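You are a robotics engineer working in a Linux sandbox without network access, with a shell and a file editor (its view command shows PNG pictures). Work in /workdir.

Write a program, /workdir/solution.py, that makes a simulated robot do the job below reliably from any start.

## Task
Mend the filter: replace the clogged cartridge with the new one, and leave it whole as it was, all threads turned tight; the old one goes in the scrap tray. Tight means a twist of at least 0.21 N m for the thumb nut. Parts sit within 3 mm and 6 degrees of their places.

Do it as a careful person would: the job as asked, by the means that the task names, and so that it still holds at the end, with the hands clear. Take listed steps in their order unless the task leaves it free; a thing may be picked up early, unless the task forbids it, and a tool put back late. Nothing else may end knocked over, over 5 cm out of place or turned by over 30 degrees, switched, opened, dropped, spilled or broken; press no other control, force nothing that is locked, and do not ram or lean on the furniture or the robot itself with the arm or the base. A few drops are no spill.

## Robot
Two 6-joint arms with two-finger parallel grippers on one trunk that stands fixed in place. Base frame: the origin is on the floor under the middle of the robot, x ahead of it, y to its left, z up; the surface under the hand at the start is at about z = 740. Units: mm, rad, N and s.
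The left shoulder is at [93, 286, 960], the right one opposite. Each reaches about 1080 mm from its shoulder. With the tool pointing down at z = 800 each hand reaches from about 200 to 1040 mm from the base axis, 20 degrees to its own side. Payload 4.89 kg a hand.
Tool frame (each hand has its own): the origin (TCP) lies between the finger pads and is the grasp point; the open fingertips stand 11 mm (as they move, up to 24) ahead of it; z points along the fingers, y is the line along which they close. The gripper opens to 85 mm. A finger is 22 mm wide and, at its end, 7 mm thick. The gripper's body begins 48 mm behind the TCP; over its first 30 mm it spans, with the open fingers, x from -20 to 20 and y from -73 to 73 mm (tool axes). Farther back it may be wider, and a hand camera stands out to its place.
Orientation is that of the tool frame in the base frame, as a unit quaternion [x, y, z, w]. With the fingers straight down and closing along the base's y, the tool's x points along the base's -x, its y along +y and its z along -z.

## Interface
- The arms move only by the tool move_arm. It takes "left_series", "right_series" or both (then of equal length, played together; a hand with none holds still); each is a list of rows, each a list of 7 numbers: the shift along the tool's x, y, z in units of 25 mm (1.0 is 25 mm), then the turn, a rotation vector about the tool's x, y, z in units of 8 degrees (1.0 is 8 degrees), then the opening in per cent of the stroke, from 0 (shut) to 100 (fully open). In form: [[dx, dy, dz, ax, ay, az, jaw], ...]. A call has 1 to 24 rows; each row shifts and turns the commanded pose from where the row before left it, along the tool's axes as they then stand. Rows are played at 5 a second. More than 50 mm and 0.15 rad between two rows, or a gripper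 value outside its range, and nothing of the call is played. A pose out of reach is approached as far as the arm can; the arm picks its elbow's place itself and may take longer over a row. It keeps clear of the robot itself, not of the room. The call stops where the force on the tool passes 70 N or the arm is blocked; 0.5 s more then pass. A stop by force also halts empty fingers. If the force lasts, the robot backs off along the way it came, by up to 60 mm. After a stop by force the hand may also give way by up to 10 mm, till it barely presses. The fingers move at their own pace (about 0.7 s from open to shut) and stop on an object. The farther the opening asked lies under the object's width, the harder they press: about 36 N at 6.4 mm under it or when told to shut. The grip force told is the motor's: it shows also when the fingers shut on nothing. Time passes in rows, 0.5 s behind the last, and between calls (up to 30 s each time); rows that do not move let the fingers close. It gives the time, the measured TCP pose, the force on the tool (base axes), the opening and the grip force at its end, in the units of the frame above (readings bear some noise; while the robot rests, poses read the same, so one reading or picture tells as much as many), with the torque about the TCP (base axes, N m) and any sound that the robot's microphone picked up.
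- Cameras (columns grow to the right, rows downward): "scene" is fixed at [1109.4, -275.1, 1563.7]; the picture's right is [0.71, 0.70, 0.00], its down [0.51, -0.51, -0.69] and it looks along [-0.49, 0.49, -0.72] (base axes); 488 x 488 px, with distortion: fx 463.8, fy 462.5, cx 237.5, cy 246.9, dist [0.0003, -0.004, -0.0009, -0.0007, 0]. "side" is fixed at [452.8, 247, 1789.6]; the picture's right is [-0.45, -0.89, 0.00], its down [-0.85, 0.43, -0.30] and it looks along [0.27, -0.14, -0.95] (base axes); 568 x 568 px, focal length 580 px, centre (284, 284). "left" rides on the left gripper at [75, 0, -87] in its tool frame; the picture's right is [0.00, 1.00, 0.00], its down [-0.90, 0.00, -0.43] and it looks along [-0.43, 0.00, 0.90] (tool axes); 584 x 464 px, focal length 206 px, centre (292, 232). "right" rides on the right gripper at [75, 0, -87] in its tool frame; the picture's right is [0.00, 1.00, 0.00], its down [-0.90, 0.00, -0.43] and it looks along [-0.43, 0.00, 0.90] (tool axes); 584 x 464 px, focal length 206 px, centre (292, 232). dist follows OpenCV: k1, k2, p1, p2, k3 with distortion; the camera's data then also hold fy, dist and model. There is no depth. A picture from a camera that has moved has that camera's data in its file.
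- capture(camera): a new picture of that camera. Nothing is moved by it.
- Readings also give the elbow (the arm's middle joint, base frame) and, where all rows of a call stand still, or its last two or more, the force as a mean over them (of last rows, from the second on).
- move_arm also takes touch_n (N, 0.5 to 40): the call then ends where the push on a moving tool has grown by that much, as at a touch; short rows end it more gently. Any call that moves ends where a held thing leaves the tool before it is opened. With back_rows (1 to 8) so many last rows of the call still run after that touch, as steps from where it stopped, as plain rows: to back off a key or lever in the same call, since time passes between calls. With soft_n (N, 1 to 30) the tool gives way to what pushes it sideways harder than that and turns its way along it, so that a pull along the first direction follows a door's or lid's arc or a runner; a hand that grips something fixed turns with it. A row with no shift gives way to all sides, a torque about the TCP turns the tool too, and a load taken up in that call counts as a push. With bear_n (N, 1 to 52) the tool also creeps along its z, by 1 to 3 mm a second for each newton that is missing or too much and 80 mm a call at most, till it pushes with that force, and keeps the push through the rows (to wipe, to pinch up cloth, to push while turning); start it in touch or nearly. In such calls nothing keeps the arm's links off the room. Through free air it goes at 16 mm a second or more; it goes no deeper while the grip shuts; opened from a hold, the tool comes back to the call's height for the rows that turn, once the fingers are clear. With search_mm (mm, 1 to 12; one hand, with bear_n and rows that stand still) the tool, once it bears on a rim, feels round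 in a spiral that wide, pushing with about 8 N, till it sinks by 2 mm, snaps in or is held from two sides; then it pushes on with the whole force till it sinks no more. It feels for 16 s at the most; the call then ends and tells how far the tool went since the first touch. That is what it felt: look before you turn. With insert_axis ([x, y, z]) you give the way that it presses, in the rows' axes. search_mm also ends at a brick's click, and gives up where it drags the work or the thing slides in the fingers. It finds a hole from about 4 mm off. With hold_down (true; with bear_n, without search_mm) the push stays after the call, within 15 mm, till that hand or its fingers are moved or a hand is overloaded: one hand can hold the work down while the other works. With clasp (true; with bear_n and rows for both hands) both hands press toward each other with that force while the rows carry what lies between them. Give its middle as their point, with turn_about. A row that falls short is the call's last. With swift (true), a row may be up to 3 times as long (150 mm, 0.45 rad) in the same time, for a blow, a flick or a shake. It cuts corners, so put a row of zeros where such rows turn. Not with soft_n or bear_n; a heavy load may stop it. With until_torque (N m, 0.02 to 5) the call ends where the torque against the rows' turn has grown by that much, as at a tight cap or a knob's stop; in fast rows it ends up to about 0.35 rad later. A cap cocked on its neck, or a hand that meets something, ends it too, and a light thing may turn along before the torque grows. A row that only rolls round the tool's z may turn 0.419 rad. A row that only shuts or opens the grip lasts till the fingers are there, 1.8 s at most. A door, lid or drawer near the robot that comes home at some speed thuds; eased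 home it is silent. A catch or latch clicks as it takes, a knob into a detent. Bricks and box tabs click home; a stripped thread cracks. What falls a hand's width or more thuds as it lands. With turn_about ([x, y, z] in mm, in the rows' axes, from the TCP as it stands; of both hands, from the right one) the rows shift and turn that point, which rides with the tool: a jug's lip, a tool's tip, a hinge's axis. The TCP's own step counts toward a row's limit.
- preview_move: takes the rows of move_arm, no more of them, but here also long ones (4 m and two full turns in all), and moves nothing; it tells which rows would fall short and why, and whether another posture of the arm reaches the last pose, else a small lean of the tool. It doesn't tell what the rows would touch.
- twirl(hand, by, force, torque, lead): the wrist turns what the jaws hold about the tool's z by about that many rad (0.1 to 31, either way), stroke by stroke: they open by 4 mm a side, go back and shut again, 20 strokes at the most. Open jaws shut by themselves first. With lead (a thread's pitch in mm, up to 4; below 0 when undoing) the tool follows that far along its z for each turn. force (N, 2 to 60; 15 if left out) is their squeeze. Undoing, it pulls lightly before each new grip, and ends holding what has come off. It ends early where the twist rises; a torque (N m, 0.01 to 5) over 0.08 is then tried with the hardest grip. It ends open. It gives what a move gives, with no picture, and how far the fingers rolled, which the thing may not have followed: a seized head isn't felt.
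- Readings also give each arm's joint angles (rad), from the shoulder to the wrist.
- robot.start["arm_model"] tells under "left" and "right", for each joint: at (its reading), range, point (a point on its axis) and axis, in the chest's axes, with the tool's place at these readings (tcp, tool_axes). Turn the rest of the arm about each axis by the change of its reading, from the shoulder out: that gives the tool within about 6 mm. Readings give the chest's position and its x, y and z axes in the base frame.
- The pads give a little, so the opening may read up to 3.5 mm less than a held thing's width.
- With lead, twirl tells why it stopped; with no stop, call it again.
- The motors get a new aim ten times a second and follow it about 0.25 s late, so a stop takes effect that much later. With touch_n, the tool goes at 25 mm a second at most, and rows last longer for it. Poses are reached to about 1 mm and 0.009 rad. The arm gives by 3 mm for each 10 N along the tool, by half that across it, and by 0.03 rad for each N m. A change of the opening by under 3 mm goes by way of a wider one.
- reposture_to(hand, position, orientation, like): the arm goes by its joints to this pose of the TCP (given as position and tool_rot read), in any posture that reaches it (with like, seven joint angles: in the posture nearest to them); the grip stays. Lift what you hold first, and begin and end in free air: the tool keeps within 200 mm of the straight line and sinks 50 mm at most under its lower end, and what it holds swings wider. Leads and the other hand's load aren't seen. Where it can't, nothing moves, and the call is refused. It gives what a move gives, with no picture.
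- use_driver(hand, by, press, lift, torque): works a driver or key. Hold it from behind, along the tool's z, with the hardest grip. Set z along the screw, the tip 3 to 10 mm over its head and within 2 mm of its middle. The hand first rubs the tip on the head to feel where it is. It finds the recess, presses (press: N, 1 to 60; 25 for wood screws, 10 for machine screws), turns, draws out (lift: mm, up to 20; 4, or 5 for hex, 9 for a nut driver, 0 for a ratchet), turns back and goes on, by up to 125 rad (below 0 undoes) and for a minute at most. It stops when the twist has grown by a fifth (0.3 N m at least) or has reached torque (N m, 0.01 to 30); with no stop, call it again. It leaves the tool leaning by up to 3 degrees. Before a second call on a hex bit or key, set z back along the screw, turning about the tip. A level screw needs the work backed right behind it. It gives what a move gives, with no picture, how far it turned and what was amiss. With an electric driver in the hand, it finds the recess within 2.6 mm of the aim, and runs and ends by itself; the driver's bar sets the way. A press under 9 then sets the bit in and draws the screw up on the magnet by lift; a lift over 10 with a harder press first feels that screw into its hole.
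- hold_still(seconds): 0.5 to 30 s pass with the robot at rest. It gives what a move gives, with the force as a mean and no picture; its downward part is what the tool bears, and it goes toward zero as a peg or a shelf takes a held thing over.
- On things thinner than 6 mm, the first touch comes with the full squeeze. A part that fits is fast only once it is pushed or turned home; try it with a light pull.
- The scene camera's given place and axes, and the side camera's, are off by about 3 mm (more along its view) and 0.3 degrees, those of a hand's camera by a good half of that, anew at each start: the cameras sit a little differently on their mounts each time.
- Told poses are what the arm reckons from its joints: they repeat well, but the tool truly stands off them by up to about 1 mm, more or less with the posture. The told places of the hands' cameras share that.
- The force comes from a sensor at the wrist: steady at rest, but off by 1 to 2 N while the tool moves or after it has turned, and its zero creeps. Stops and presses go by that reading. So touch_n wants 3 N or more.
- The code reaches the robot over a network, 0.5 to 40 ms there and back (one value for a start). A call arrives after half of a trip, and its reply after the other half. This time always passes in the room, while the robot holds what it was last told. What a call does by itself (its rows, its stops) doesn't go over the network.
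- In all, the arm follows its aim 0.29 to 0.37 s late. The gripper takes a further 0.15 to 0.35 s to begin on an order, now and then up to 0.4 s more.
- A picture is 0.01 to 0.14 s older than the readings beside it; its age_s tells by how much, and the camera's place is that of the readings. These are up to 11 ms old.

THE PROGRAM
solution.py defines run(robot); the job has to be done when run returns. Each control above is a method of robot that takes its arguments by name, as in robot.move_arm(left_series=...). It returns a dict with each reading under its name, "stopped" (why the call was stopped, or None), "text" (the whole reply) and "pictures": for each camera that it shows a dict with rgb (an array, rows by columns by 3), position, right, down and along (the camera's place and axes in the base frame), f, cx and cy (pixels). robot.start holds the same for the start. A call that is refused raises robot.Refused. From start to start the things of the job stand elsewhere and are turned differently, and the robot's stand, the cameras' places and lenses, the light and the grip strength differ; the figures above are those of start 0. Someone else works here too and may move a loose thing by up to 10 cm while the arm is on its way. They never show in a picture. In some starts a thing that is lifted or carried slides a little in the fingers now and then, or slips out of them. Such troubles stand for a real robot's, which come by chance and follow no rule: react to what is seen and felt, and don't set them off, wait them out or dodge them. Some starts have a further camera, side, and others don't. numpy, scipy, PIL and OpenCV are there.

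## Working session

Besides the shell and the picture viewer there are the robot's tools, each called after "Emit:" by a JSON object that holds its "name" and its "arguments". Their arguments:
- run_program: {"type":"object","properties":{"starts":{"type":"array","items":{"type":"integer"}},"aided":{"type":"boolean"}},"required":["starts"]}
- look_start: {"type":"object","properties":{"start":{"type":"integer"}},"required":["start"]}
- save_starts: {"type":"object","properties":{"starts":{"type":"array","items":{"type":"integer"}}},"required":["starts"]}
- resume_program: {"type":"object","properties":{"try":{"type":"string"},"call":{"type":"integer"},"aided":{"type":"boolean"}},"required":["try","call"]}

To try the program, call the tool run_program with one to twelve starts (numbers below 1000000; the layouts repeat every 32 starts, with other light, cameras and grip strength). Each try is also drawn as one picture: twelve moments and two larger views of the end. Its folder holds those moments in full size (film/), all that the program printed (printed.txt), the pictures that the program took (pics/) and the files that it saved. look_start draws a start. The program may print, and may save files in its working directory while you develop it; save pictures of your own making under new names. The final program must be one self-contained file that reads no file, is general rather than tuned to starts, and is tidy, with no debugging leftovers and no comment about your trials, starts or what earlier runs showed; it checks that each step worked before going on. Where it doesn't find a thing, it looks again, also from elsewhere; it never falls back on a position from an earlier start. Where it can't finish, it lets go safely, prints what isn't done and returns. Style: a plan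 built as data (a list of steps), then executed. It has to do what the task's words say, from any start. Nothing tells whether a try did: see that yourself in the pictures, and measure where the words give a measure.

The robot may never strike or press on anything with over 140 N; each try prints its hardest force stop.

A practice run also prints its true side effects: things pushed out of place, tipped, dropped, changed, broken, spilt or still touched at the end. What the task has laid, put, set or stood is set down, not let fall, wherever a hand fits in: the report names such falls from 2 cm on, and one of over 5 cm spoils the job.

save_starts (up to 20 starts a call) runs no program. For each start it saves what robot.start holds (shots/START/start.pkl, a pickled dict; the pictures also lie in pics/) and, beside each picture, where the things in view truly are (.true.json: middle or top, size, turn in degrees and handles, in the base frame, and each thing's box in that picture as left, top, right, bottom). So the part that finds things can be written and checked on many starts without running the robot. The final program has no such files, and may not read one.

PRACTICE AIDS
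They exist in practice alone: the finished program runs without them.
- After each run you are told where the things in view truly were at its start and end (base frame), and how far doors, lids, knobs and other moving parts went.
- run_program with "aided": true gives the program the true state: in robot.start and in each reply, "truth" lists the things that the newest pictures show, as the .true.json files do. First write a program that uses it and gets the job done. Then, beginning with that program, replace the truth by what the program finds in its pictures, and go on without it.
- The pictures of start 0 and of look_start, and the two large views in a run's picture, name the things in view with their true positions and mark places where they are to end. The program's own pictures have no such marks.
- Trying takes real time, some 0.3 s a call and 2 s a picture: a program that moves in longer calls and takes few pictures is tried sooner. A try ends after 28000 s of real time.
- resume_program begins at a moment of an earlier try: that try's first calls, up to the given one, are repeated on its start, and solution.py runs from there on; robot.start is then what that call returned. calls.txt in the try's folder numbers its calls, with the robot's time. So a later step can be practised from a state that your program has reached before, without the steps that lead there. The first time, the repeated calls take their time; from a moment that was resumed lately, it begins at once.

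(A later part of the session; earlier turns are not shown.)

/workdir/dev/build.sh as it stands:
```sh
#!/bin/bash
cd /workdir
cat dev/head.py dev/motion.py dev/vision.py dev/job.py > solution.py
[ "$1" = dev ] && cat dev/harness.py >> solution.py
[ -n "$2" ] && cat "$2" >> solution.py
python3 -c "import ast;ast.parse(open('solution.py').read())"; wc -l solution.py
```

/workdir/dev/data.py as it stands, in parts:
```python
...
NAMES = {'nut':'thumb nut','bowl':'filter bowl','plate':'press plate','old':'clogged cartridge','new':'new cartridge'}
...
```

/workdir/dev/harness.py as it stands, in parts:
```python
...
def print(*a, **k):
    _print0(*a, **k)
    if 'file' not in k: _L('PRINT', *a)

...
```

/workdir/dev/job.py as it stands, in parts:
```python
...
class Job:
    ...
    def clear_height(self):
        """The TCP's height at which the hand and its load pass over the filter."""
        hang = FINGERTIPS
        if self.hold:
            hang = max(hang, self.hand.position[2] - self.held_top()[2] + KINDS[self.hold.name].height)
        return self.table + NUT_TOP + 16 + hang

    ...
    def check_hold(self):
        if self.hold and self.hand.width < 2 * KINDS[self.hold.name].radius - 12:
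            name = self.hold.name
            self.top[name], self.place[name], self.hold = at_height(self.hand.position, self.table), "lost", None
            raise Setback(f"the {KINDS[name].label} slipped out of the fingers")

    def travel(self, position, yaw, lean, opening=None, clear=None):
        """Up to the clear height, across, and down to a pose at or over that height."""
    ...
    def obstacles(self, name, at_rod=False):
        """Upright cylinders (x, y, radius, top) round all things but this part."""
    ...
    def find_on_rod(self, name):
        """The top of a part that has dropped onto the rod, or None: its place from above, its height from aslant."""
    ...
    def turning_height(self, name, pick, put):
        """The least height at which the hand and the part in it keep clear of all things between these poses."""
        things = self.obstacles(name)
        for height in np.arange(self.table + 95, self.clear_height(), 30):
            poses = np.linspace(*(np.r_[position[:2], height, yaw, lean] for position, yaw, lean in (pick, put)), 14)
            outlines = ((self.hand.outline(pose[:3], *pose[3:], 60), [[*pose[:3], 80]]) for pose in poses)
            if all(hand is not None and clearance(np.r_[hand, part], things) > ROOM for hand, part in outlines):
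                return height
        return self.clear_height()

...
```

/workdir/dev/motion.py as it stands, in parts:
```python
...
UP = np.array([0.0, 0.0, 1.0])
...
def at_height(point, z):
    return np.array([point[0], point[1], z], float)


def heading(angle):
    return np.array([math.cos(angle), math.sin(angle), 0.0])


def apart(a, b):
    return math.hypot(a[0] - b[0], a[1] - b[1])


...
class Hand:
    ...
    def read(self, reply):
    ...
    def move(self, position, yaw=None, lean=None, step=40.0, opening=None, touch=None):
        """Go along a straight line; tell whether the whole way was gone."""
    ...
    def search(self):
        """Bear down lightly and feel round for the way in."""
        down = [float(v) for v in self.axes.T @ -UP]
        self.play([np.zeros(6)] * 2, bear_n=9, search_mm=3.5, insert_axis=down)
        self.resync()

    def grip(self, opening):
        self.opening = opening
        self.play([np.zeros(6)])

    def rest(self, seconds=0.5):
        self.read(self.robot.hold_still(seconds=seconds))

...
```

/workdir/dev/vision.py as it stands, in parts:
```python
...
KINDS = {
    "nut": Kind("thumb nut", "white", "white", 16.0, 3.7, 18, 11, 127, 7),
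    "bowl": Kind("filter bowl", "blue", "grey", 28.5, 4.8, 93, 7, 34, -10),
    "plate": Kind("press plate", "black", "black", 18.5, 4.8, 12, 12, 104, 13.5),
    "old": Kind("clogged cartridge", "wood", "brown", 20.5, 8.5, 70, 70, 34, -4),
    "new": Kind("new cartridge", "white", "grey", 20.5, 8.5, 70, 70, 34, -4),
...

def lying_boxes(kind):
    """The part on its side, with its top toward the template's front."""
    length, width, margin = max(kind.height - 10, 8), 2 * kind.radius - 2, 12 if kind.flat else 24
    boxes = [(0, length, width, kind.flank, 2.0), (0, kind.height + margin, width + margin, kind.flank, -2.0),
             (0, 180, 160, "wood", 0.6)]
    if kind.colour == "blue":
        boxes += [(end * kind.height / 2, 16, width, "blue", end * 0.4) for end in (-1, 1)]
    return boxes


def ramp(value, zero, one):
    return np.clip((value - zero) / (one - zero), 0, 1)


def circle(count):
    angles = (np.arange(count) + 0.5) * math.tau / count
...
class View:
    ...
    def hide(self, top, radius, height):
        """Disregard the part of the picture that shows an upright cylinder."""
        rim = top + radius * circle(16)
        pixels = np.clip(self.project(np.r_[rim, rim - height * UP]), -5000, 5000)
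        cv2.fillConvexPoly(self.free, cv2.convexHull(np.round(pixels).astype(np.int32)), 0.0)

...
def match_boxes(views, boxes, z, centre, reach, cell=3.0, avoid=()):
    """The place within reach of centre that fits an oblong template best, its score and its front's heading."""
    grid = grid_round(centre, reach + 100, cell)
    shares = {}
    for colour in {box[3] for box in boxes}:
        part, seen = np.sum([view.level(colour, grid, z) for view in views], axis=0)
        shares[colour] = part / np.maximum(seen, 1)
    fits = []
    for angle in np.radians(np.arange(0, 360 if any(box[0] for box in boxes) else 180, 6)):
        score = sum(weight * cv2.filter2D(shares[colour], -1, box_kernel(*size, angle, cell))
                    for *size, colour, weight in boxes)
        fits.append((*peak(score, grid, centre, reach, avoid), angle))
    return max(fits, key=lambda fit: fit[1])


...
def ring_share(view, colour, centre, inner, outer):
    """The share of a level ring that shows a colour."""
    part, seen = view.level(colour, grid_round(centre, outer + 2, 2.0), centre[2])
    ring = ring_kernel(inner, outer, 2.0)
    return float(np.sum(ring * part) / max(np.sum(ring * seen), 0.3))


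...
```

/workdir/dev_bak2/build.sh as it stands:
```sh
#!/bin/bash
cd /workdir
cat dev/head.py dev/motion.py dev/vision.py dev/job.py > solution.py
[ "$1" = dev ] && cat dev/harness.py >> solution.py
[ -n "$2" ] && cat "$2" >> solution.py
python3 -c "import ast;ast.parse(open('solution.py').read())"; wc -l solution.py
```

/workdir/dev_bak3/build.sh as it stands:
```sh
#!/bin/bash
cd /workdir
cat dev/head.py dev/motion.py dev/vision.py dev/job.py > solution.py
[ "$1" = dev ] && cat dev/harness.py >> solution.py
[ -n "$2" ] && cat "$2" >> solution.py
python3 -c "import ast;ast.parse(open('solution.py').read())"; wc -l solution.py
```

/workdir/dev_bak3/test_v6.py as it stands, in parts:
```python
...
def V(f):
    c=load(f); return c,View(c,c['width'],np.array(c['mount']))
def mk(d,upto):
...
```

View /tmp/m1.png

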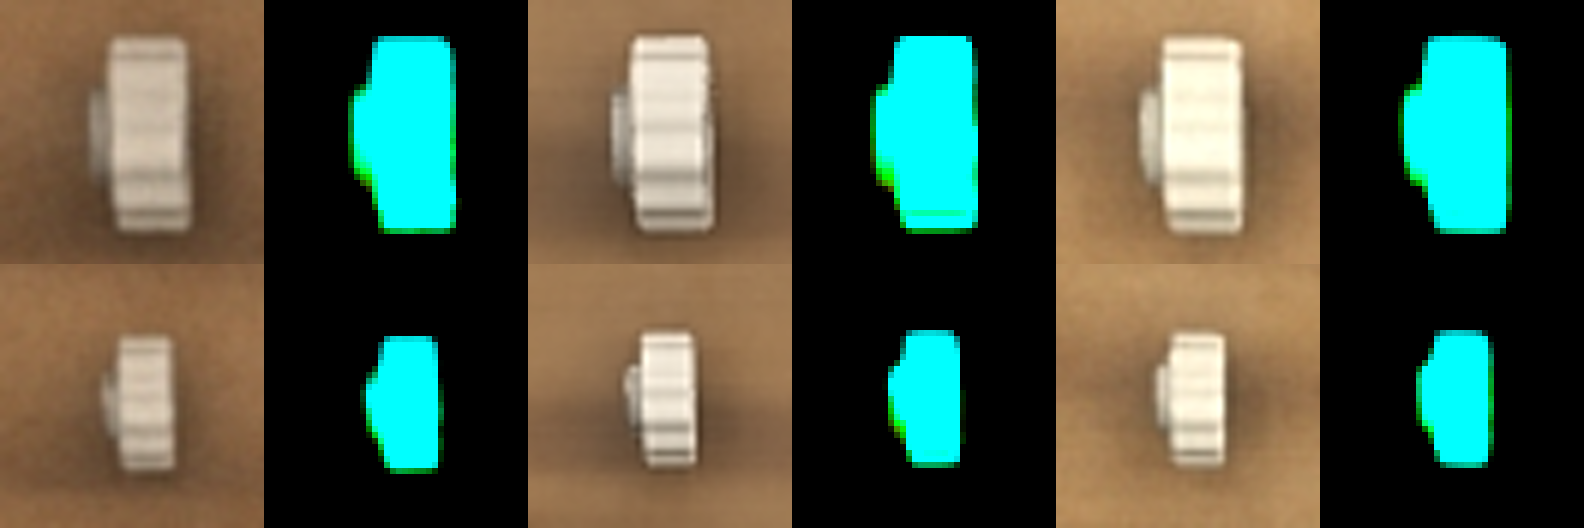

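```bash
cd /workdir && python3 - <<'E'
def sub(f,a,b):
    s=open(f).read(); assert s.count(a)==1,(f,a,s.count(a)); open(f,'w').write(s.replace(a,b))
v='dev/vision.py'; j='dev/job.py'
sub(v,'''    length, width, margin = max(kind.height - 10, 8), 2 * kind.radius - 2, 12 if kind.flat else 24
    boxes = [(0, length, width, kind.flank, 2.0), (0, kind.height + margin, width + margin, kind.flank, -2.0),
             (0, 180, 160, "wood", 0.6)]
    if kind.colour == "blue":
        boxes += [(end * kind.height / 2, 16, width, "blue", end * 0.4) for end in (-1, 1)]
    return boxes
''','''    length, middle = (kind.skirt + 2, (kind.height - kind.skirt) / 3) if kind.flat else (kind.height - 10, 0)
    width, margin = 2 * kind.radius - 2, 18 if kind.flat else 24
    boxes = [(middle, length, width, kind.flank, 2.0), (0, kind.height + margin, width + margin, kind.flank, -2.0),
             (0, 180, 160, "wood", 0.6)]
    if kind.headed and kind.flat:
        boxes += [(1 - kind.height / 2, 4, share * width, kind.flank, weight) for share, weight in ((0.4, 0.4), (1, -0.4))]
    elif kind.headed:
        boxes += [(end * kind.height / 2, 16, width, kind.colour, end * 0.4) for end in (-1, 1)]
    return boxes
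''')
sub(j,'''np.arange(self.table + 95, self.clear_height(), 30)''','''np.arange(max(pick[0][2], put[0][2]) + 24, self.clear_height(), 30)''')
E
cat > /tmp/fl.py <<'E'
import sys; sys.argv=['x']; exec(open('/workdir/dev/test_v6.py').read())
from multiprocessing import Pool
cv2.setNumThreads(1)
def one(a):
    d,n=a
    try: job,T=mk(d,n)
    except Exception as e: return []
    out=[]
    for name in ('nut','plate'):
        c,view=V(f'{d}/v{n:03d}.png'); kind=KINDS[name]; t=c['T'].get(NAMES[name])
        if c['width']<80: continue
        for x, y, radius, top in job.obstacles(name): view.hide(np.array([x, y, top]), radius + 2, top - job.table)
        place, score, angle = match_boxes([view], lying_boxes(kind), 740 + kind.radius, view.position, 300, 2.5)
        w=ring_share(view, "wood", at_height(place, 740), 55, 95)
        near=[k for k,x in c['T'].items() if apart(x.get('centre',x.get('top')),place)<40]
        out.append((name,bool(t and abs(t['tilt']-90)<20 and NAMES[name] in near),round(score,2),round(w,2),d[5:],n,near,place-(t['centre'][:2] if t else 0),-heading(angle)[:2],round(c['tcp'][2])))
    return out
if __name__=='__main__':
    items=[(d,n) for d in sorted(glob.glob('runs/022*')) for n in range(24,len(glob.glob(d+'/v*.png'))+1)]
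    items+=[(d,n) for d in sorted(glob.glob('runs/015*')) for n in (1,2,3)]
    items+=[(d,n) for d in sorted(glob.glob('runs/016*')) for n in (48,49,55,56) if n<=len(glob.glob(d+'/v*.png'))]
    res=sum(Pool(4).map(one,items),[])
    for name in('nut','plate'):
        print(name,'TRUE'); 
        for r in sorted([r for r in res if r[0]==name and r[1]],key=lambda r:r[2])[:22]: print('  ',*r[2:])
        print(name,'FALSE')
        for r in sorted([r for r in res if r[0]==name and not r[1] and r[3]>0.72],key=lambda r:-r[2])[:8]: print('  ',*r[2:])
E
nproc; time python3 /tmp/fl.py
```

```text
2
nut TRUE
   1.91 0.89 016_start75 56 ['filter bowl', 'thumb nut'] [0.  0.6] [-1. -0.] 933
   1.92 0.9 016_start75 55 ['thumb nut'] [-0.7  1.1] [-1. -0.] 1053
   1.99 1.0 022_start128 31 ['thumb nut'] [-1.3 -0.6] [-0. -1.] 1053
   2.01 1.0 022_start144 31 ['thumb nut'] [-1.8 -0.7] [-0. -1.] 1053
   2.02 1.0 022_start128 27 ['thumb nut'] [-0.6 -1. ] [-0. -1.] 1053
   2.02 1.0 022_start128 29 ['thumb nut'] [-1.2 -0.5] [-0. -1.] 1053
   2.02 1.0 022_start128 30 ['thumb nut'] [-1.2 -0.5] [-0. -1.] 1053
   2.02 1.0 022_start131 28 ['thumb nut'] [0.2 0.6] [-0. -1.] 933
   2.03 1.0 022_start131 31 ['thumb nut'] [0.2 1. ] [-0. -1.] 1053
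   2.03 1.0 022_start144 27 ['thumb nut'] [-0.3 -1.3] [-0. -1.] 1052
   2.04 1.0 022_start128 26 ['thumb nut'] [0.7 0.9] [-0. -1.] 933
   2.04 1.0 022_start128 28 ['thumb nut'] [-1.4  0.3] [-0. -1.] 933
   2.04 1.0 022_start131 29 ['thumb nut'] [ 0.2 -1.7] [-0. -1.] 1053
   2.04 1.0 022_start131 30 ['thumb nut'] [ 0.2 -1.7] [-0. -1.] 1053
   2.04 1.0 022_start144 28 ['thumb nut'] [ 0.  -1.2] [-0. -1.] 932
   2.04 1.0 022_start144 29 ['thumb nut'] [-1.4 -0.8] [-0. -1.] 1052
   2.04 1.0 022_start144 30 ['thumb nut'] [-1.4 -0.7] [-0. -1.] 1052
   2.07 1.0 022_start131 27 ['thumb nut'] [-0.5  0.2] [-0. -1.] 1053
   2.07 1.0 022_start144 26 ['thumb nut'] [-1.4 -0.5] [-0. -1.] 932
   2.09 1.0 022_start131 26 ['thumb nut'] [-0.5  0.3] [-0. -1.] 934
nut FALSE
   1.73 0.9 016_start69 56 ['new cartridge'] [ 47.3 -60.4] [-0.8 -0.6] 933
   1.7 1.0 022_start128 33 ['thumb nut'] [0.3 8.5] [0. 1.] 933
   1.69 1.0 022_start128 32 ['thumb nut'] [ 8.7 -0.1] [ 1. -0.] 933
   1.69 1.0 022_start136 25 ['thumb nut'] [-2.   9.2] [0. 1.] 931
   1.69 0.9 016_start69 55 ['new cartridge'] [ 45.  -59.9] [-0.8 -0.6] 1052
   1.69 1.0 016_start78 48 ['thumb nut'] [4.3 7. ] [0.5 0.9] 1054
   1.68 1.0 022_start133 25 ['thumb nut'] [-1.2 -9. ] [-0. -1.] 1052
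   1.68 1.0 022_start136 26 ['thumb nut'] [-4.4  9. ] [-0.2  1. ] 1052
plate TRUE
   1.47 1.0 022_start144 41 ['press plate'] [ 0.1 -0. ] [-0. -1.] 1053
   1.48 1.0 022_start128 41 ['press plate'] [ 0.2 -0.5] [-0.1 -1. ] 1053
   1.49 1.0 022_start144 39 ['press plate'] [-0.  -0.2] [ 0.1 -1. ] 1053
   1.5 1.0 022_start144 40 ['press plate'] [-0.  -0.2] [ 0.1 -1. ] 1053
   1.51 1.0 022_start136 30 ['press plate'] [-3.9 -0.2] [-0. -1.] 1051
   1.51 1.0 022_start136 33 ['press plate'] [-3.4 -0.3] [-0. -1.] 1052
   1.51 1.0 022_start136 34 ['press plate'] [-3.5  0.2] [-0. -1.] 1052
   1.52 1.0 022_start136 32 ['press plate'] [-3.4 -0.3] [-0. -1.] 1052
   1.52 1.0 022_start139 33 ['press plate'] [-1.9  0.2] [-0. -1.] 1053
   1.53 1.0 022_start128 37 ['press plate'] [-1.7 -0.2] [ 0.1 -1. ] 1053
   1.53 1.0 022_start131 39 ['press plate'] [ 0.1 -0.6] [-0.1 -1. ] 1053
   1.54 1.0 022_start128 40 ['press plate'] [-2.  -0.5] [ 0.1 -1. ] 1054
   1.54 1.0 022_start131 35 ['press plate'] [ 0.6 -1.6] [-0.1 -1. ] 1053
   1.55 1.0 022_start128 39 ['press plate'] [ 0.5 -0.5] [-0. -1.] 1054
   1.55 1.0 022_start139 29 ['press plate'] [-2.1 -1.3] [-0.1 -1. ] 1052
   1.55 1.0 022_start144 37 ['press plate'] [-1.6 -0.8] [ 0.1 -1. ] 1053
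   1.57 1.0 022_start133 32 ['press plate'] [-0.2 -0.1] [ 0.1 -1. ] 1053
   1.57 1.0 022_start139 31 ['press plate'] [-1.7  0.3] [-0. -1.] 1053
   1.57 1.0 022_start139 32 ['press plate'] [-1.7  0.3] [-0. -1.] 1053
   1.58 1.0 022_start131 37 ['press plate'] [ 0.3 -0.8] [-0. -1.] 1053
   1.58 1.0 022_start133 29 ['press plate'] [-2.2 -2.1] [ 0.1 -1. ] 1052
   1.58 1.0 022_start133 31 ['press plate'] [-0.2 -0.1] [ 0.1 -1. ] 1053
plate FALSE
   1.41 1.0 022_start139 26 ['press plate'] [5.2 5.1] [-0.9 -0.5] 932
   1.4 1.0 022_start133 35 ['press plate'] [7.5 1.8] [-1.  -0.2] 933
   1.4 1.0 016_start75 49 ['press plate'] [6.7 5.2] [-0.8 -0.6] 932
   1.4 1.0 016_start75 56 ['press plate'] [-9.  -3.9] [ 1.  -0.2] 933
   1.39 1.0 022_start128 42 ['press plate'] [8.5 1.9] [-1.  -0.2] 934
   1.39 1.0 022_start128 43 ['press plate'] [8.4 3.3] [-1.  -0.3] 934
   1.39 1.0 022_start136 27 ['press plate'] [5.2 5. ] [-0.8 -0.6] 932
   1.39 1.0 022_start139 27 ['press plate'] [5.8 5.5] [-0.8 -0.6] 1052
real	3m24.204s
user	6m37.037s
sys	0m3.367s
```

```bash
cd /workdir && python3 - <<'E'
s=open('dev/vision.py').read()
a=s.index('def lying_boxes'); b=s.index('def ramp(')
s=s[:a]+'''def lying_boxes(kind):
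    """The part on its side, with its top toward the template's front."""
    half, width, flank = kind.height / 2, 2 * kind.radius - 2, kind.flank
    boxes = [(0, kind.height + 24, width + 24, flank, -2.0), (0, 180, 160, "wood", 0.6)]
    if kind.flat:
        boxes += [((kind.height - kind.skirt) / 3, kind.skirt + 2, width, flank, 2.0)]
        boxes += [(end * (half + 6), 5, width, flank, -1.5) for end in (-1, 1)]
        head = [(1 - half, 4, 0.4 * width, flank, 0.4), (1 - half, 4, width, flank, -0.4)]
    else:
        boxes += [(0, kind.height - 10, width, flank, 2.0)]
        head = [(end * half, 16, width, kind.colour, end * 0.4) for end in (-1, 1)]
    return boxes + head * kind.headed


'''+s[b:]
s=s.replace('''    for angle in np.radians(np.arange(0, 360 if any(box[0] for box in boxes) else 180, 6)):''','''    for angle in np.radians(np.arange(0, 360 if any(box[0] for box in boxes) else 180, 6)):''')
open('dev/vision.py','w').write(s)
E
sed -i "s/for n in range(24,len(glob.glob(d+'\/v\*.png'))+1)\]/for n in range(25,len(glob.glob(d+'\/v*.png'))+1,2)]/; s/\[:22\]/[:9]/" /tmp/fl.py; time python3 /tmp/fl.py
```

```text
nut TRUE
   2.05 0.89 016_start75 56 ['filter bowl', 'thumb nut'] [0.  0.6] [-1. -0.] 933
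   2.06 0.9 016_start75 55 ['thumb nut'] [-0.7  1.1] [-1. -0.] 1053
   2.14 1.0 022_start128 31 ['thumb nut'] [-1.3 -0.6] [-0. -1.] 1053
   2.17 1.0 022_start128 27 ['thumb nut'] [-0.6 -1. ] [-0. -1.] 1053
   2.17 1.0 022_start144 31 ['thumb nut'] [-1.8 -0.7] [-0. -1.] 1053
   2.18 1.0 022_start128 29 ['thumb nut'] [-1.2 -0.5] [-0. -1.] 1053
   2.18 1.0 022_start131 31 ['thumb nut'] [0.2 1. ] [-0. -1.] 1053
   2.18 1.0 022_start144 27 ['thumb nut'] [-0.3 -1.3] [-0. -1.] 1052
   2.19 1.0 022_start131 29 ['thumb nut'] [ 0.2 -1.7] [-0. -1.] 1053
nut FALSE
   1.85 0.9 016_start69 56 ['new cartridge'] [ 47.3 -60.4] [-0.8 -0.6] 933
   1.83 0.91 016_start69 55 ['new cartridge'] [ 42.5 -54.9] [-0.8 -0.6] 1052
   1.81 1.0 022_start136 31 ['thumb nut'] [7.6 1.3] [ 1. -0.] 932
   1.79 1.0 022_start136 29 ['thumb nut'] [8.1 1.1] [ 1. -0.] 931
   1.77 1.0 022_start128 37 ['thumb nut'] [ 6.8 -0.7] [ 1. -0.] 1053
   1.77 1.0 022_start128 39 ['thumb nut'] [ 6.5 -1. ] [ 1. -0.] 1054
   1.77 1.0 022_start128 41 ['thumb nut'] [ 8.7 -1. ] [ 1. -0.] 1053
   1.77 1.0 016_start69 49 ['thumb nut'] [ 5.6 -0.2] [ 1. -0.] 933
plate TRUE
   1.57 1.0 022_start144 41 ['press plate'] [ 0.1 -0. ] [-0. -1.] 1053
   1.58 1.0 022_start128 41 ['press plate'] [ 0.2 -0.5] [-0. -1.] 1053
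   1.59 1.0 022_start144 39 ['press plate'] [-0.  -0.2] [ 0.1 -1. ] 1053
   1.62 1.0 022_start136 33 ['press plate'] [-3.4 -0.3] [-0. -1.] 1052
   1.63 1.0 022_start139 33 ['press plate'] [-1.9  0.2] [-0. -1.] 1053
   1.64 1.0 022_start131 35 ['press plate'] [ 0.6 -1.6] [-0.1 -1. ] 1053
   1.65 1.0 022_start128 37 ['press plate'] [-1.7 -0.2] [-0. -1.] 1053
   1.65 1.0 022_start131 39 ['press plate'] [ 0.1 -0.6] [-0.1 -1. ] 1053
   1.66 1.0 022_start139 29 ['press plate'] [-2.1 -1.3] [-0. -1.] 1052
plate FALSE
   1.17 1.0 016_start69 48 [] [ -5.5 113.7] [-0.3 -1. ] 1053
   1.03 0.89 016_start81 56 [] [ -71.6 -238.2] [-1.  -0.1] 933
   1.02 0.9 016_start81 48 [] [ -74.9 -231.8] [ 0.9 -0.4] 1053
   1.02 0.76 016_start81 49 [] [ -76.7 -235.1] [ 0.9 -0.4] 934
   0.92 0.9 016_start81 55 ['filter bowl'] [ -71.4 -229. ] [ 1.  -0.3] 1054
   0.88 0.99 016_start69 55 [] [-10.  110.6] [-0.4 -0.9] 1052
   0.83 1.0 016_start69 49 [] [-13.4 114.8] [-0.4 -0.9] 933
   0.82 1.0 022_start133 25 [] [ -69.7 -228. ] [-0.8 -0.6] 1052
real	3m53.495s
user	7m36.510s
sys	0m1.822s
```

```bash
cd /workdir && sed -i 's/kind.skirt + 2, width, flank, 2.0)\]/kind.skirt + 2, width, flank, 1.7)]/' dev/vision.py && cat > dev/drops3.py <<'E'

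_plan_of_drops = {}
_lift0 = Job.lift
def _lift(self):
    name = self.hold.name; rng = _S['rng']; hand = self.hand
    at_rod = apart(hand.aim, self.rod) < 20
    if _plan_of_drops.get(name):
        _plan_of_drops[name] -= 1
        _lift0(self)
        place = hand.aim[:2] if not at_rod else self.rod + (rng.uniform(-170, -110), rng.uniform(-60, 120))
        self.travel(at_height(place, self.clear_height()), rng.uniform(-1.0, 1.0) * (apart(place, hand.chain.base) < 820), rng.uniform(0.6, 0.68))
        self.move(at_height(place, self.table + KINDS[name].height + rng.uniform(45, 130)), touch=8)
        hand.grip(2 * KINDS[name].radius + 12); hand.rest(0.7); hand.move(hand.aim + 30 * UP); hand.grip(0)
        print(f'[forced drop of {name}]', end=' ')
        self.check_hold()
    return _lift0(self)
Job.lift = _lift
_bp0 = build_plan
def build_plan():
    p = _bp0()
    return p[:6] + p[8:11]
_run0 = run
def run(robot):
    _S['rng'] = np.random.default_rng(int(robot.start['pictures']['left']['rgb'].sum()) % 100000)
    _plan_of_drops.update({'nut': 2, 'plate': 1})
    _run0(robot)
E
dev/build.sh dev dev/drops3.py
```

```text
1412 solution.py
```

Emit:
{"name": "run_program", "arguments": {"starts": [129,130,131,132,136,137,140,144], "aided": true}}

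```text
start 129: the program ran to its end; ended at 948 s after 456 calls; force stops 0; side effects: none; picture: runs/023_start129/film.png
truly, at the start (base frame, mm): new cartridge middle [776.0, -47.0, 775.0], turned 153.0 degrees; press plate middle [760.0, 100.0, 850.0], turned -90.0 degrees; filter bowl middle [760.0, 100.0, 820.0], turned -90.0 degrees; thumb nut middle [760.0, 100.0, 876.0], turned -90.0 degrees; clogged cartridge middle [760.0, 100.0, 809.0], turned -90.0 degrees; scrap top [657.0, -268.0, 744.0], turned -111.0 degrees; scrap tray middle [657.0, -268.0, 755.0], turned -111.0 degrees
truly, at the end (base frame, mm): new cartridge middle [776.0, -47.0, 775.0], turned 153.0 degrees; press plate middle [760.0, 100.0, 850.0], turned -90.0 degrees; filter bowl middle [760.0, 100.0, 821.0], turned -90.0 degrees; thumb nut middle [745.0, 260.0, 757.0], turned 0.0 degrees; clogged cartridge middle [760.0, 100.0, 809.0], turned -90.0 degrees; scrap top [657.0, -268.0, 744.0], turned -111.0 degrees
[forced drop of nut] put the thumb nut aside: the thumb nut slipped out of the fingers
put the thumb nut aside: the thumb nut stood on its head
[forced drop of nut] put the thumb nut aside: the thumb nut slipped out of the fingers
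put the thumb nut aside: the thumb nut stood on its head
put the thumb nut aside: the hand has no way to right the thumb nut
put the thumb nut aside: the hand has no way to right the thumb nut
put the thumb nut aside: the hand has no way to right the thumb nut
put the thumb nut aside: the hand has no way to right the thumb nut
put the thumb nut aside: the hand has no way to right the thumb nut
put the thumb nut aside: the hand has no way to right the thumb nut
put the thumb nut aside: the hand has no way to right the thumb nut
put the thumb nut aside: the hand has no way to right the thumb nut
Not done: put the thumb nut aside; put the filter bowl aside; put the press plate aside; put the press plate on the filter; put the filter bowl on the filter; put the thumb nut on the filter

start 130: the program ran to its end; ended at 892 s after 426 calls; force stops 0; side effects: none; picture: runs/023_start130/film.png
truly, at the start (base frame, mm): new cartridge middle [833.0, 41.0, 775.0], turned -167.0 degrees; press plate middle [810.0, 250.0, 850.0], turned -90.0 degrees; filter bowl middle [810.0, 250.0, 820.0], turned -90.0 degrees; thumb nut middle [810.0, 250.0, 876.0], turned -90.0 degrees; clogged cartridge middle [810.0, 250.0, 809.0], turned -90.0 degrees; scrap top [705.0, 89.0, 744.0], turned 170.0 degrees; scrap tray middle [705.0, 89.0, 755.0], turned 170.0 degrees
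truly, at the end (base frame, mm): new cartridge middle [833.0, 41.0, 775.0], turned -167.0 degrees; press plate middle [810.0, 250.0, 850.0], turned -90.0 degrees; filter bowl middle [810.0, 250.0, 821.0], turned -90.0 degrees; thumb nut middle [753.0, 399.0, 757.0], turned 0.0 degrees; clogged cartridge middle [810.0, 250.0, 809.0], turned -90.0 degrees; scrap top [705.0, 89.0, 744.0], turned 170.0 degrees
[forced drop of nut] put the thumb nut aside: the thumb nut slipped out of the fingers
put the thumb nut aside: the thumb nut stood on its head
put the thumb nut aside: the hand has no way to right the thumb nut
put the thumb nut aside: the hand has no way to right the thumb nut
put the thumb nut aside: the hand has no way to right the thumb nut
put the thumb nut aside: the hand has no way to right the thumb nut
put the thumb nut aside: the hand has no way to right the thumb nut
put the thumb nut aside: the hand has no way to right the thumb nut
put the thumb nut aside: the hand has no way to right the thumb nut
put the thumb nut aside: the hand has no way to right the thumb nut
put the thumb nut aside: the hand has no way to right the thumb nut
put the thumb nut aside: the hand has no way to right the thumb nut
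Not done: put the thumb nut aside; put the filter bowl aside; put the press plate aside; put the press plate on the filter; put the filter bowl on the filter; put the thumb nut on the filter

start 131: the program ran to its end; ended at 637 s after 286 calls; force stops 0; side effects: none; picture: runs/023_start131/film.png
truly, at the start (base frame, mm): new cartridge middle [644.0, 321.0, 775.0], turned 54.0 degrees; filter bowl middle [760.0, 250.0, 820.0], turned -90.0 degrees; thumb nut middle [760.0, 250.0, 876.0], turned -90.0 degrees; clogged cartridge middle [760.0, 250.0, 809.0], turned -90.0 degrees; scrap top [737.0, -19.0, 744.0], turned -145.0 degrees
truly, at the end (base frame, mm): new cartridge middle [644.0, 321.0, 775.0], turned 54.0 degrees; press plate middle [760.0, 249.0, 850.0], turned -1.0 degrees; filter bowl middle [760.0, 250.0, 821.0], turned -90.0 degrees; thumb nut middle [760.0, 250.0, 883.0], turned -4.0 degrees; clogged cartridge middle [760.0, 250.0, 809.0], turned -90.0 degrees; scrap top [737.0, -19.0, 744.0], turned -145.0 degrees
[forced drop of nut] put the thumb nut aside: the thumb nut slipped out of the fingers
[forced drop of nut] put the thumb nut aside: the thumb nut slipped out of the fingers
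[forced drop of plate] put the press plate aside: the press plate slipped out of the fingers
The filter is mended.

start 132: the program ran to its end; ended at 830 s after 378 calls; force stops 0; side effects: none; picture: runs/023_start132/film.png
truly, at the start (base frame, mm): new cartridge middle [723.0, 53.0, 775.0], turned -152.0 degrees; filter bowl middle [810.0, 150.0, 820.0], turned -90.0 degrees; thumb nut middle [810.0, 150.0, 876.0], turned -90.0 degrees; clogged cartridge middle [810.0, 150.0, 809.0], turned -90.0 degrees; scrap top [906.0, -97.0, 744.0], turned -146.0 degrees
truly, at the end (base frame, mm): new cartridge middle [723.0, 53.0, 775.0], turned -152.0 degrees; filter bowl middle [810.0, 151.0, 821.0], turned -90.0 degrees; thumb nut middle [810.0, 150.0, 883.0], turned -11.0 degrees; clogged cartridge middle [810.0, 150.0, 809.0], turned -90.0 degrees; scrap top [906.0, -97.0, 744.0], turned -146.0 degrees
[forced drop of nut] put the thumb nut aside: the thumb nut slipped out of the fingers
put the thumb nut aside: the thumb nut stood on its head
[forced drop of nut] put the thumb nut aside: the thumb nut slipped out of the fingers
[forced drop of plate] put the press plate aside: the press plate slipped out of the fingers
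put the press plate on the filter: the press plate isn't where it was
The filter is mended.

start 136: the program ran to its end; ended at 834 s after 413 calls; force stops 0; side effects: wf nut on the floor; picture: runs/023_start136/film.png
truly, at the start (base frame, mm): new cartridge middle [654.0, 30.0, 775.0], turned 69.0 degrees; press plate middle [760.0, 150.0, 850.0], turned -90.0 degrees; filter bowl middle [760.0, 150.0, 820.0], turned -90.0 degrees; thumb nut middle [760.0, 150.0, 876.0], turned -90.0 degrees; clogged cartridge middle [760.0, 150.0, 809.0], turned -90.0 degrees; scrap top [729.0, -169.0, 744.0], turned -57.0 degrees; scrap tray middle [729.0, -169.0, 755.0], turned -57.0 degrees
truly, at the end (base frame, mm): new cartridge middle [654.0, 30.0, 775.0], turned 69.0 degrees; press plate middle [760.0, 150.0, 850.0], turned -90.0 degrees; filter bowl middle [760.0, 150.0, 821.0], turned -90.0 degrees; thumb nut middle [-108.0, 368.0, 17.0], turned -2.0 degrees; clogged cartridge middle [760.0, 150.0, 809.0], turned -90.0 degrees; scrap top [729.0, -169.0, 744.0], turned -57.0 degrees
put the thumb nut aside: the thumb nut slipped out of the fingers
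put the thumb nut aside: the hand has no way to right the thumb nut
put the thumb nut aside: the hand has no way to right the thumb nut
put the thumb nut aside: the hand has no way to right the thumb nut
put the thumb nut aside: the hand has no way to right the thumb nut
put the thumb nut aside: the hand has no way to right the thumb nut
put the thumb nut aside: the hand has no way to right the thumb nut
put the thumb nut aside: the hand has no way to right the thumb nut
put the thumb nut aside: the hand has no way to right the thumb nut
put the thumb nut aside: the hand has no way to right the thumb nut
put the thumb nut aside: the hand has no way to right the thumb nut
put the thumb nut aside: the hand has no way to right the thumb nut
Not done: put the thumb nut aside; put the filter bowl aside; put the press plate aside; put the press plate on the filter; put the filter bowl on the filter; put the thumb nut on the filter

start 137: the program ran to its end; ended at 730 s after 377 calls; force stops 0; side effects: none; picture: runs/023_start137/film.png
truly, at the start (base frame, mm): new cartridge middle [808.0, 223.0, 775.0], turned 59.0 degrees; press plate middle [910.0, 200.0, 850.0], turned -90.0 degrees; filter bowl middle [910.0, 200.0, 820.0], turned -90.0 degrees; thumb nut middle [910.0, 200.0, 876.0], turned -90.0 degrees; clogged cartridge middle [910.0, 200.0, 809.0], turned -90.0 degrees; scrap top [774.0, -78.0, 744.0], turned -52.0 degrees; scrap tray middle [774.0, -78.0, 755.0], turned -52.0 degrees
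truly, at the end (base frame, mm): new cartridge middle [808.0, 223.0, 775.0], turned 59.0 degrees; press plate middle [910.0, 200.0, 850.0], turned -90.0 degrees; filter bowl middle [910.0, 200.0, 821.0], turned -90.0 degrees; thumb nut middle [816.0, 216.0, 819.0], turned -64.0 degrees; clogged cartridge middle [910.0, 200.0, 809.0], turned -90.0 degrees; scrap top [774.0, -78.0, 744.0], turned -52.0 degrees
[forced drop of nut] put the thumb nut aside: the thumb nut slipped out of the fingers
put the thumb nut aside: the hand has no way to right the thumb nut
put the thumb nut aside: the hand has no way to right the thumb nut
put the thumb nut aside: the hand has no way to right the thumb nut
put the thumb nut aside: the hand has no way to right the thumb nut
put the thumb nut aside: the hand didn't get to [910. 171. 932.]: None
put the thumb nut aside: the hand has no way to right the thumb nut
put the thumb nut aside: the hand didn't get to [806.  65. 932.]: None
put the thumb nut aside: the hand has no way to right the thumb nut
put the thumb nut aside: the hand has no way to right the thumb nut
put the thumb nut aside: the hand has no way to right the thumb nut
put the thumb nut aside: the hand didn't get to [806.  65. 932.]: None
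Not done: put the thumb nut aside; put the filter bowl aside; put the press plate aside; put the press plate on the filter; put the filter bowl on the filter; put the thumb nut on the filter

start 140: the program ran to its end; ended at 1028 s after 470 calls; force stops 0; side effects: none; picture: runs/023_start140/film.png
truly, at the start (base frame, mm): new cartridge middle [695.0, 188.0, 775.0], turned -73.0 degrees; filter bowl middle [810.0, 250.0, 820.0], turned -90.0 degrees; thumb nut middle [810.0, 250.0, 876.0], turned -90.0 degrees; clogged cartridge middle [810.0, 250.0, 809.0], turned -90.0 degrees; scrap top [679.0, -60.0, 744.0], turned -119.0 degrees; scrap tray middle [679.0, -60.0, 755.0], turned -119.0 degrees
truly, at the end (base frame, mm): new cartridge middle [695.0, 187.0, 775.0], turned -73.0 degrees; press plate middle [810.0, 250.0, 850.0], turned -122.0 degrees; filter bowl middle [809.0, 250.0, 821.0], turned -45.0 degrees; thumb nut middle [737.0, 181.0, 749.0], turned 50.0 degrees; clogged cartridge middle [810.0, 250.0, 809.0], turned -91.0 degrees; scrap top [679.0, -60.0, 744.0], turned -119.0 degrees
[forced drop of nut] put the thumb nut aside: the thumb nut slipped out of the fingers
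put the thumb nut aside: the thumb nut slipped out of the fingers
put the thumb nut aside: the thumb nut isn't where it was
put the filter bowl aside: the filter bowl slipped out of the fingers
put the filter bowl aside: the filter bowl slipped out of the fingers
put the filter bowl aside: the filter bowl doesn't sit in the fingers as expected
[forced drop of plate] put the press plate aside: the press plate slipped out of the fingers
put the press plate on the filter: the press plate slipped out of the fingers
put the filter bowl on the filter: the filter bowl slipped out of the fingers
put the thumb nut on the filter: the thumb nut isn't where it was
put the thumb nut on the filter: the thumb nut isn't where it was
put the thumb nut on the filter: the thumb nut isn't where it was
put the thumb nut on the filter: the thumb nut isn't where it was
put the thumb nut on the filter: the thumb nut isn't where it was
put the thumb nut on the filter: the thumb nut isn't where it was
put the thumb nut on the filter: the thumb nut isn't where it was
put the thumb nut on the filter: the thumb nut isn't where it was
put the thumb nut on the filter: the thumb nut isn't where it was
put the thumb nut on the filter: the thumb nut isn't where it was
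put the thumb nut on the filter: the thumb nut isn't where it was
put the thumb nut on the filter: the thumb nut isn't where it was
Not done: put the thumb nut on the filter

start 144: the program ran to its end; ended at 657 s after 298 calls; force stops 0; side effects: none; picture: runs/023_start144/film.png
truly, at the start (base frame, mm): new cartridge middle [969.0, 37.0, 775.0], turned -98.0 degrees; press plate middle [860.0, 100.0, 850.0], turned -90.0 degrees; filter bowl middle [860.0, 100.0, 820.0], turned -90.0 degrees; thumb nut middle [860.0, 100.0, 876.0], turned -90.0 degrees; clogged cartridge middle [860.0, 100.0, 809.0], turned -90.0 degrees; scrap top [887.0, -94.0, 744.0], turned -52.0 degrees; scrap tray middle [887.0, -94.0, 755.0], turned -52.0 degrees
truly, at the end (base frame, mm): new cartridge middle [969.0, 37.0, 775.0], turned -98.0 degrees; filter bowl middle [861.0, 100.0, 821.0], turned -90.0 degrees; thumb nut middle [860.0, 100.0, 883.0], turned 177.0 degrees; clogged cartridge middle [860.0, 100.0, 809.0], turned -90.0 degrees; scrap top [887.0, -94.0, 744.0], turned -52.0 degrees
[forced drop of nut] put the thumb nut aside: the thumb nut slipped out of the fingers
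[forced drop of nut] put the thumb nut aside: the thumb nut slipped out of the fingers
[forced drop of plate] put the press plate aside: the press plate slipped out of the fingers
put the press plate on the filter: the press plate isn't where it was
The filter is mended.
```

```bash
cd /workdir && echo == 136; sed -n 17,50p runs/023_start136/log.txt | cut -c1-200; echo == 130; grep -n -A22 "plan_turn nut" runs/023_start130/log.txt | cut -c1-330 | head -26
```

```text
== 136
[ 281.7]   TRUE moved thumb nut [760. 150. 881.] [760. 150. 889.] tilt 1
[ 281.7]   stopped: it has come off its thread and is still held [759.6 151.1 905.1]
[ 281.7]  twirl {'by': -31, 'lead': -1.25} -> ('it has come off its thread and is still held', array([759.6, 151.1, 905.1]), 32.7)
[ 282.8]  look v012 l [759.6 151.1 905. ] [139.   0.] nut w32.7 slide 2.2 err [-0.4  1.  -1.2] tilt 1
[ 285.2]  look v013 l [760.  150.9 926.8] [139.   0.] nut w32.7 slide 1.8 err [-0.   0.9 -0.9] tilt 1
[ 288.9]  stopped: stopped in row 15 (left hand): the held thing left the tool; the commanded pose is now the measured one [658.1 234.9 926.9]
[ 288.9] PRINT put the thumb nut aside: the thumb nut slipped out of the fingers
[ 291.2] TRUE moved thumb nut [372. 361. 757.] [135. 360.  22.] tilt 90
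[ 293.7] TRUE moved thumb nut [135. 360.  22.] [-91. 367.  17.] tilt 90
[ 293.7]  find_on_rod nut  -> None
[ 296.2]  TRUE moved thumb nut [-91. 367.  17.] [-108.  368.   17.] tilt 90
[ 306.2]  look v014 l [733.1 235.5 931.5] [0. 0.] 
[ 306.2]  spot nut [658.1 234.9 738.4]  -> None
[ 308.6]  look v015 l [ 733.7  235.7 1051.7] [0. 0.] 
[ 308.6]  spot nut [658.1 234.9 738.4]  -> None
[ 310.6]  look v016 l [ 732.7  234.8 1051.7] [0. 0.] 
[ 310.6]  spot_fallen nut [658.1 234.9 738.4] 200  -> (array([705.6, 229.9]), array([-0.8,  0.6, -0. ]))
[ 314.4]  look v017 l [ 780.6  230.5 1052. ] [0. 0.] 
[ 314.4]  spot_fallen nut [705.6 229.9] 200  -> (array([708.1, 232.4]), array([-0.8,  0.6, -0. ]))
[ 314.4]  spot nut [705.6 229.9]  -> None
[ 321.4]  change_hands  -> None
[ 321.4]  find_on_rod nut  -> None
[ 326.4]  look v018 r [727.6 160.5 931.2] [-75.   0.] 
[ 326.4]  spot nut [708.1 232.4 738.4]  -> None
[ 329.8]  look v019 r [ 670.8  167.5 1051. ] [-120.    0.] 
[ 329.8]  spot nut [708.1 232.4 738.4]  -> None
[ 331.9]  look v020 r [ 670.8  167.5 1051. ] [-120.    0.] 
[ 331.9]  spot_fallen nut [708.1 232.4 738.4] 200  -> (array([708.1, 232.4]), array([-0.8,  0.6, -0. ]))
[ 331.9]  spot nut [708.1 232.4 738.4]  -> None
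[ 342.6]  change_hands  -> None
[ 342.6] PRINT put the thumb nut aside: the hand has no way to right the thumb nut
[ 346.1]  find_on_rod nut  -> None
[ 358.8]  look v021 l [783.2 233.8 932.2] [0. 0.] 
[ 358.8]  spot nut [708.1 232.4 738.4]  -> None
== 130
32:[ 329.2]  plan_turn nut [736.7 346.9 757.8] [0. 0. 1.]  -> ((array([730.2, 358.1, 766.8]), np.float64(2.0943951023931953), np.float64(-0.7853981633974483)), (array([749.7, 418.2, 768.8]), np.float64(-1.5707963267948966), np.float64(0.7853981633974483)))
33-[ 347.8]  turning_height nut (array([730.2, 358.1, 766.8]), np.float64(2.0943951023931953), np.float64(-0.7853981633974483)) (array([749.7, 418.2, 768.8]), np.float64(-1.5707963267948966), np.float64(0.7853981633974483))  -> 113.0
34-[ 366.2]  release lost  -> None
35-[ 366.2] PRINT put the thumb nut aside: the thumb nut stood on its head
36-[ 372.2]  find_on_rod nut  -> None
37-[ 386.7]  look v018 l [825.2 418.2 932.3] [0. 0.] 
38-[ 386.7]  spot nut [749.6 417.9 770.1]  -> None
39-[ 389.3]  look v019 l [ 825.1  417.5 1052.9] [0. 0.] 
40-[ 389.3]  spot nut [749.6 417.9 770.1]  -> None
41-[ 391.2]  look v020 l [ 825.1  417.5 1053. ] [0. 0.] 
42-[ 391.2]  spot_fallen nut [749.6 417.9 770.1] 200  -> (array([752.1, 397.9]), array([ 0.,  1., -0.]))
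43-[ 395.0]  look v021 l [ 826.7  398.  1052.5] [0. 0.] 
44-[ 395.0]  spot_fallen nut [752.1 397.9] 200  -> (array([752.1, 397.9]), array([ 0.,  1., -0.]))
45-[ 395.0]  spot nut [752.1 397.9]  -> None
46-[ 401.2]  change_hands  -> None
47-[ 401.2]  find_on_rod nut  -> None
48-[ 406.8]  look v022 r [674.4 231.6 933.3] [-90.   0.] 
49-[ 406.8]  spot nut [752.1 397.9 739.8]  -> None
50-[ 412.8]  look v023 r [ 617.9  218.5 1053.5] [-120.    0.] 
51-[ 412.8]  spot nut [752.1 397.9 739.8]  -> None
52-[ 415.4]  look v024 r [ 618.   218.5 1053.5] [-120.    0.] 
53-[ 415.4]  spot_fallen nut [752.1 397.9 739.8] 200  -> (array([754.6, 405.4]), array([ 0.,  1., -0.]))
54-[ 415.4]  spot nut [752.1 397.9 739.8]  -> None
```

```bash
cd /workdir && echo == 140; sed -n 20,58p runs/023_start140/log.txt | cut -c1-170; tail -12 runs/023_start140/log.txt | cut -c1-170; grep -h "held thing left" runs/0{13,15,17,19,2}*/log.txt | wc -l
```

```text
== 140
[ 280.1]  look v012 l [810.1 249.2 906. ] [150.   1.] nut w32.9 slide 0.8 err [ 0.1 -0.8  0.3] tilt 1
[ 282.4]  look v013 l [810.3 249.4 926.4] [150.   1.] nut w32.9 slide 0.2 err [ 0.3 -0.6  1.2] tilt 1
[ 297.0]  PRINT [forced drop of nut]
[ 297.0] PRINT put the thumb nut aside: the thumb nut slipped out of the fingers
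[ 301.8]  find_on_rod nut  -> None
[ 314.1]  look v014 l [759.5 328.5 933.6] [0. 0.] 
[ 314.1]  spot nut [684.6 328.  740.1]  -> [741.1 260.5 758.1] err [ 0.1 -0.5 -1.9] tilt 172
[ 316.3]  look v015 l [816.1 260.7 933.8] [0. 0.] 
[ 316.3]  spot nut [741.1 260.5 758.1]  -> [740.1 260.5 758.1] err [-0.9 -0.5 -1.9] tilt 172
[ 316.3]  spot new [695.9 185.4 810.1]  -> [694.8 186.4 810.1] err [-0.2 -1.6  0.1] tilt 0
[ 316.3]  choose_grip nut [740.1 260.5 758.1] table  -> [15. 10.]
[ 325.7]  look v016 l [740.3 260.7 796. ] [15. 10.] 
[ 331.4]  look v017 l [740.4 260.2 766. ] [15. 10.] nut w33.7 slide -0.8 err [-0.1 -0.7 -1.1] tilt 171
[ 335.0]  stopped: stopped in row 15 (left hand): the held thing left the tool; the commanded pose is now the measured one [740.  261.  889.8]
[ 335.0] PRINT put the thumb nut aside: the thumb nut slipped out of the fingers
[ 339.4]  find_on_rod nut  -> None
[ 352.1]  look v018 l [815.  261.  932.9] [0. 0.] 
[ 352.1]  spot nut [740.  261.  740.1]  -> [736.2 179.3 758.1] err [-0.8 -1.7  0.1] tilt 0
[ 354.4]  look v019 l [811.2 179.2 933.4] [0. 0.] 
[ 354.4]  spot nut [736.2 179.3 758.1]  -> [736.3 180.  758.1] err [-0.7 -1.   0.1] tilt 0
[ 354.4]  spot new [694.8 186.4 810.1]  -> [692.7 186.7 810.1] err [-2.3 -0.3  0.1] tilt 0
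[ 354.4]  choose_grip nut [736.3 180.  758.1] table  -> [0. 0.]
[ 363.6]  look v020 l [735.7 180.  796.2] [0. 0.] 
[ 363.6] PRINT put the thumb nut aside: the thumb nut isn't where it was
[ 368.8] shift nut table  -> None
[ 368.8]  choose_grip bowl [809.9 249.4 867.1] table  -> [0. 0.]
[ 387.1]  look v021 l [810.2 249.1 856.9] [0. 0.] bowl w57.0 slide 0.5 err [-0.1  0.1 -0.9] tilt 0
[ 389.2]  stopped: stopped in row 8 (left hand): the held thing left the tool; the commanded pose is now the measured one [810.5 249.4 916.3]
[ 389.2] PRINT put the filter bowl aside: the filter bowl slipped out of the fingers
[ 398.8]   look v022 l [885.3 248.9 933.1] [0. 0.] 
[ 402.6]   look v023 l [808.8 249.  924.9] [0. 0.] 
[ 402.6]  find_on_rod bowl  -> [809.3 249.4 866.6]
[ 402.6]  choose_grip bowl [809.3 249.4 866.6] table  -> [0. 0.]
[ 412.5]  look v024 l [810.2 249.  857.3] [0. 0.] bowl w57.0 slide 0.0 err [-0.7 -1.  -0.9] tilt 0
[ 415.9]  stopped: stopped in row 13 (left hand): the held thing left the tool; the commanded pose is now the measured one [810.1 250.  980.8]
[ 415.9] PRINT put the filter bowl aside: the filter bowl slipped out of the fingers
[ 424.6]   look v025 l [884.2 249.7 933.9] [0. 0.] 
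[ 427.6]   look v026 l [808.  249.7 925. ] [0. 0.] 
[ 427.6]  find_on_rod bowl  -> [807.9 249.4 877.1]
[ 982.7]  spot nut [736.5 180.1 758.1]  -> [736.5 180.2 758.1] err [-0.5 -0.8  0.1] tilt 0
[ 982.7]  spot new [693.1 186.5 810.1]  -> [692.9 186.6 810.1] err [-2.1 -0.4  0.1] tilt 0
[ 982.7]  choose_grip nut [736.5 180.2 758.1] rod  -> [0. 0.]
[ 991.5]  look v082 l [735.9 179.8 796.4] [0. 0.] 
[ 991.5] PRINT put the thumb nut on the filter: the thumb nut isn't where it was
[1011.1]  look v083 l [810.5 181.2 932.3] [0. 0.] 
[1011.1]  spot nut [736.5 180.2 758.1]  -> [736.4 180.2 758.1] err [-0.6 -0.8  0.1] tilt 0
[1011.1]  spot new [692.9 186.6 810.1]  -> [692.8 186.6 810.1] err [-2.2 -0.4  0.1] tilt 0
[1011.1]  choose_grip nut [736.4 180.2 758.1] rod  -> [0. 0.]
[1020.6]  look v084 l [736.6 180.6 796.6] [0. 0.] 
[1020.6] PRINT put the thumb nut on the filter: the thumb nut isn't where it was
[1028.2] PRINT Not done: put the thumb nut on the filter
39
```

```bash
cd /workdir && cat > /tmp/sl.py <<'E'
import glob,re
n=0; k=0
for d in sorted(glob.glob('runs/01[3579]*')+glob.glob('runs/02[0-3]*')):
    L=open(d+'/log.txt').read().split('\n'); n+=1; ev=[]
    for i,l in enumerate(L):
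        m=re.search(r'PRINT (.*): the (.*) slipped out',l)
        if m and not any('forced' in x for x in L[max(0,i-2):i]):
            prev=[x for x in L[:i] if ' look v' in x][-1]; p0=re.search(r'\[([^\]]*)\] \[',prev[8:])[1].split()
            st=[x for x in L[max(0,i-2):i+3] if 'left the tool' in x]
            p1=re.search(r'\[([^\]]*)\]$',st[0])[1].split() if st else ['?']*3
            nxt=[x for x in L[i:] if re.search(r'spot\w* .*-> [\[\(]|find_on_rod.*-> \[',x)]
            ev.append(f"{m[2][-9:]}:{'/'.join(x.split('.')[0] for x in p0)}>{'/'.join(x.split('.')[0] for x in p1)}")
    if ev: k+=1; print(d[5:],' '.join(ev))
print(k,'of',n)
E
python3 /tmp/sl.py
```

```text
015_start33 cartridge:776/-47/806>776/-47/919 lter bowl:700/250/822>700/250/880 lter bowl:700/251/822>700/251/895
015_start42 lter bowl:750/300/822>750/300/903
017_start101 lter bowl:749/389/821>748/390/983
019_start102 lter bowl:810/199/983>740/350/983 lter bowl:820/351/1053>711/414/995
019_start115 lter bowl:670/98/1052>690/292/993 lter bowl:734/233/1052>731/350/993
019_start117 lter bowl:757/299/823>757/299/938 lter bowl:758/300/823>759/300/979 lter bowl:758/287/823>758/287/883
020_start115 lter bowl:521/320/822>520/321/973 lter bowl:429/270/822>429/271/942
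020_start97 lter bowl:559/128/823>559/129/985 lter bowl:511/349/822>510/349/911 lter bowl:510/345/823>510/345/884
020_start98 thumb nut:610/370/928>610/369/866 lter bowl:810/250/857>810/250/924 lter bowl:834/411/1052>730/454/835
021_start100 cartridge:722/53/806>722/53/912 lter bowl:749/300/823>749/300/888
021_start112 thumb nut:859/99/927>680/249/927 thumb nut:668/-3/764>668/-3/927 thumb nut:858/99/930>769/250/930
021_start117 thumb nut:639/309/929>640/308/797 lter bowl:769/330/823>769/330/912 lter bowl:770/313/823>770/313/893 lter bowl:740/299/824>740/300/985 lter bowl:741/299/985>805/158/984
022_start131 thumb nut:545/381/1053>468/395/835
022_start136 thumb nut:644/309/1051>578/355/833 ess plate:811/418/1051>734/433/834
023_start136 thumb nut:760/150/926>658/234/926
023_start140 thumb nut:740/260/766>740/261/889 lter bowl:810/249/856>810/249/916 lter bowl:810/249/857>810/250/980 ess plate:619/357/765>618/358/866 lter bowl:728/400/823>728/400/927
16 of 68
```

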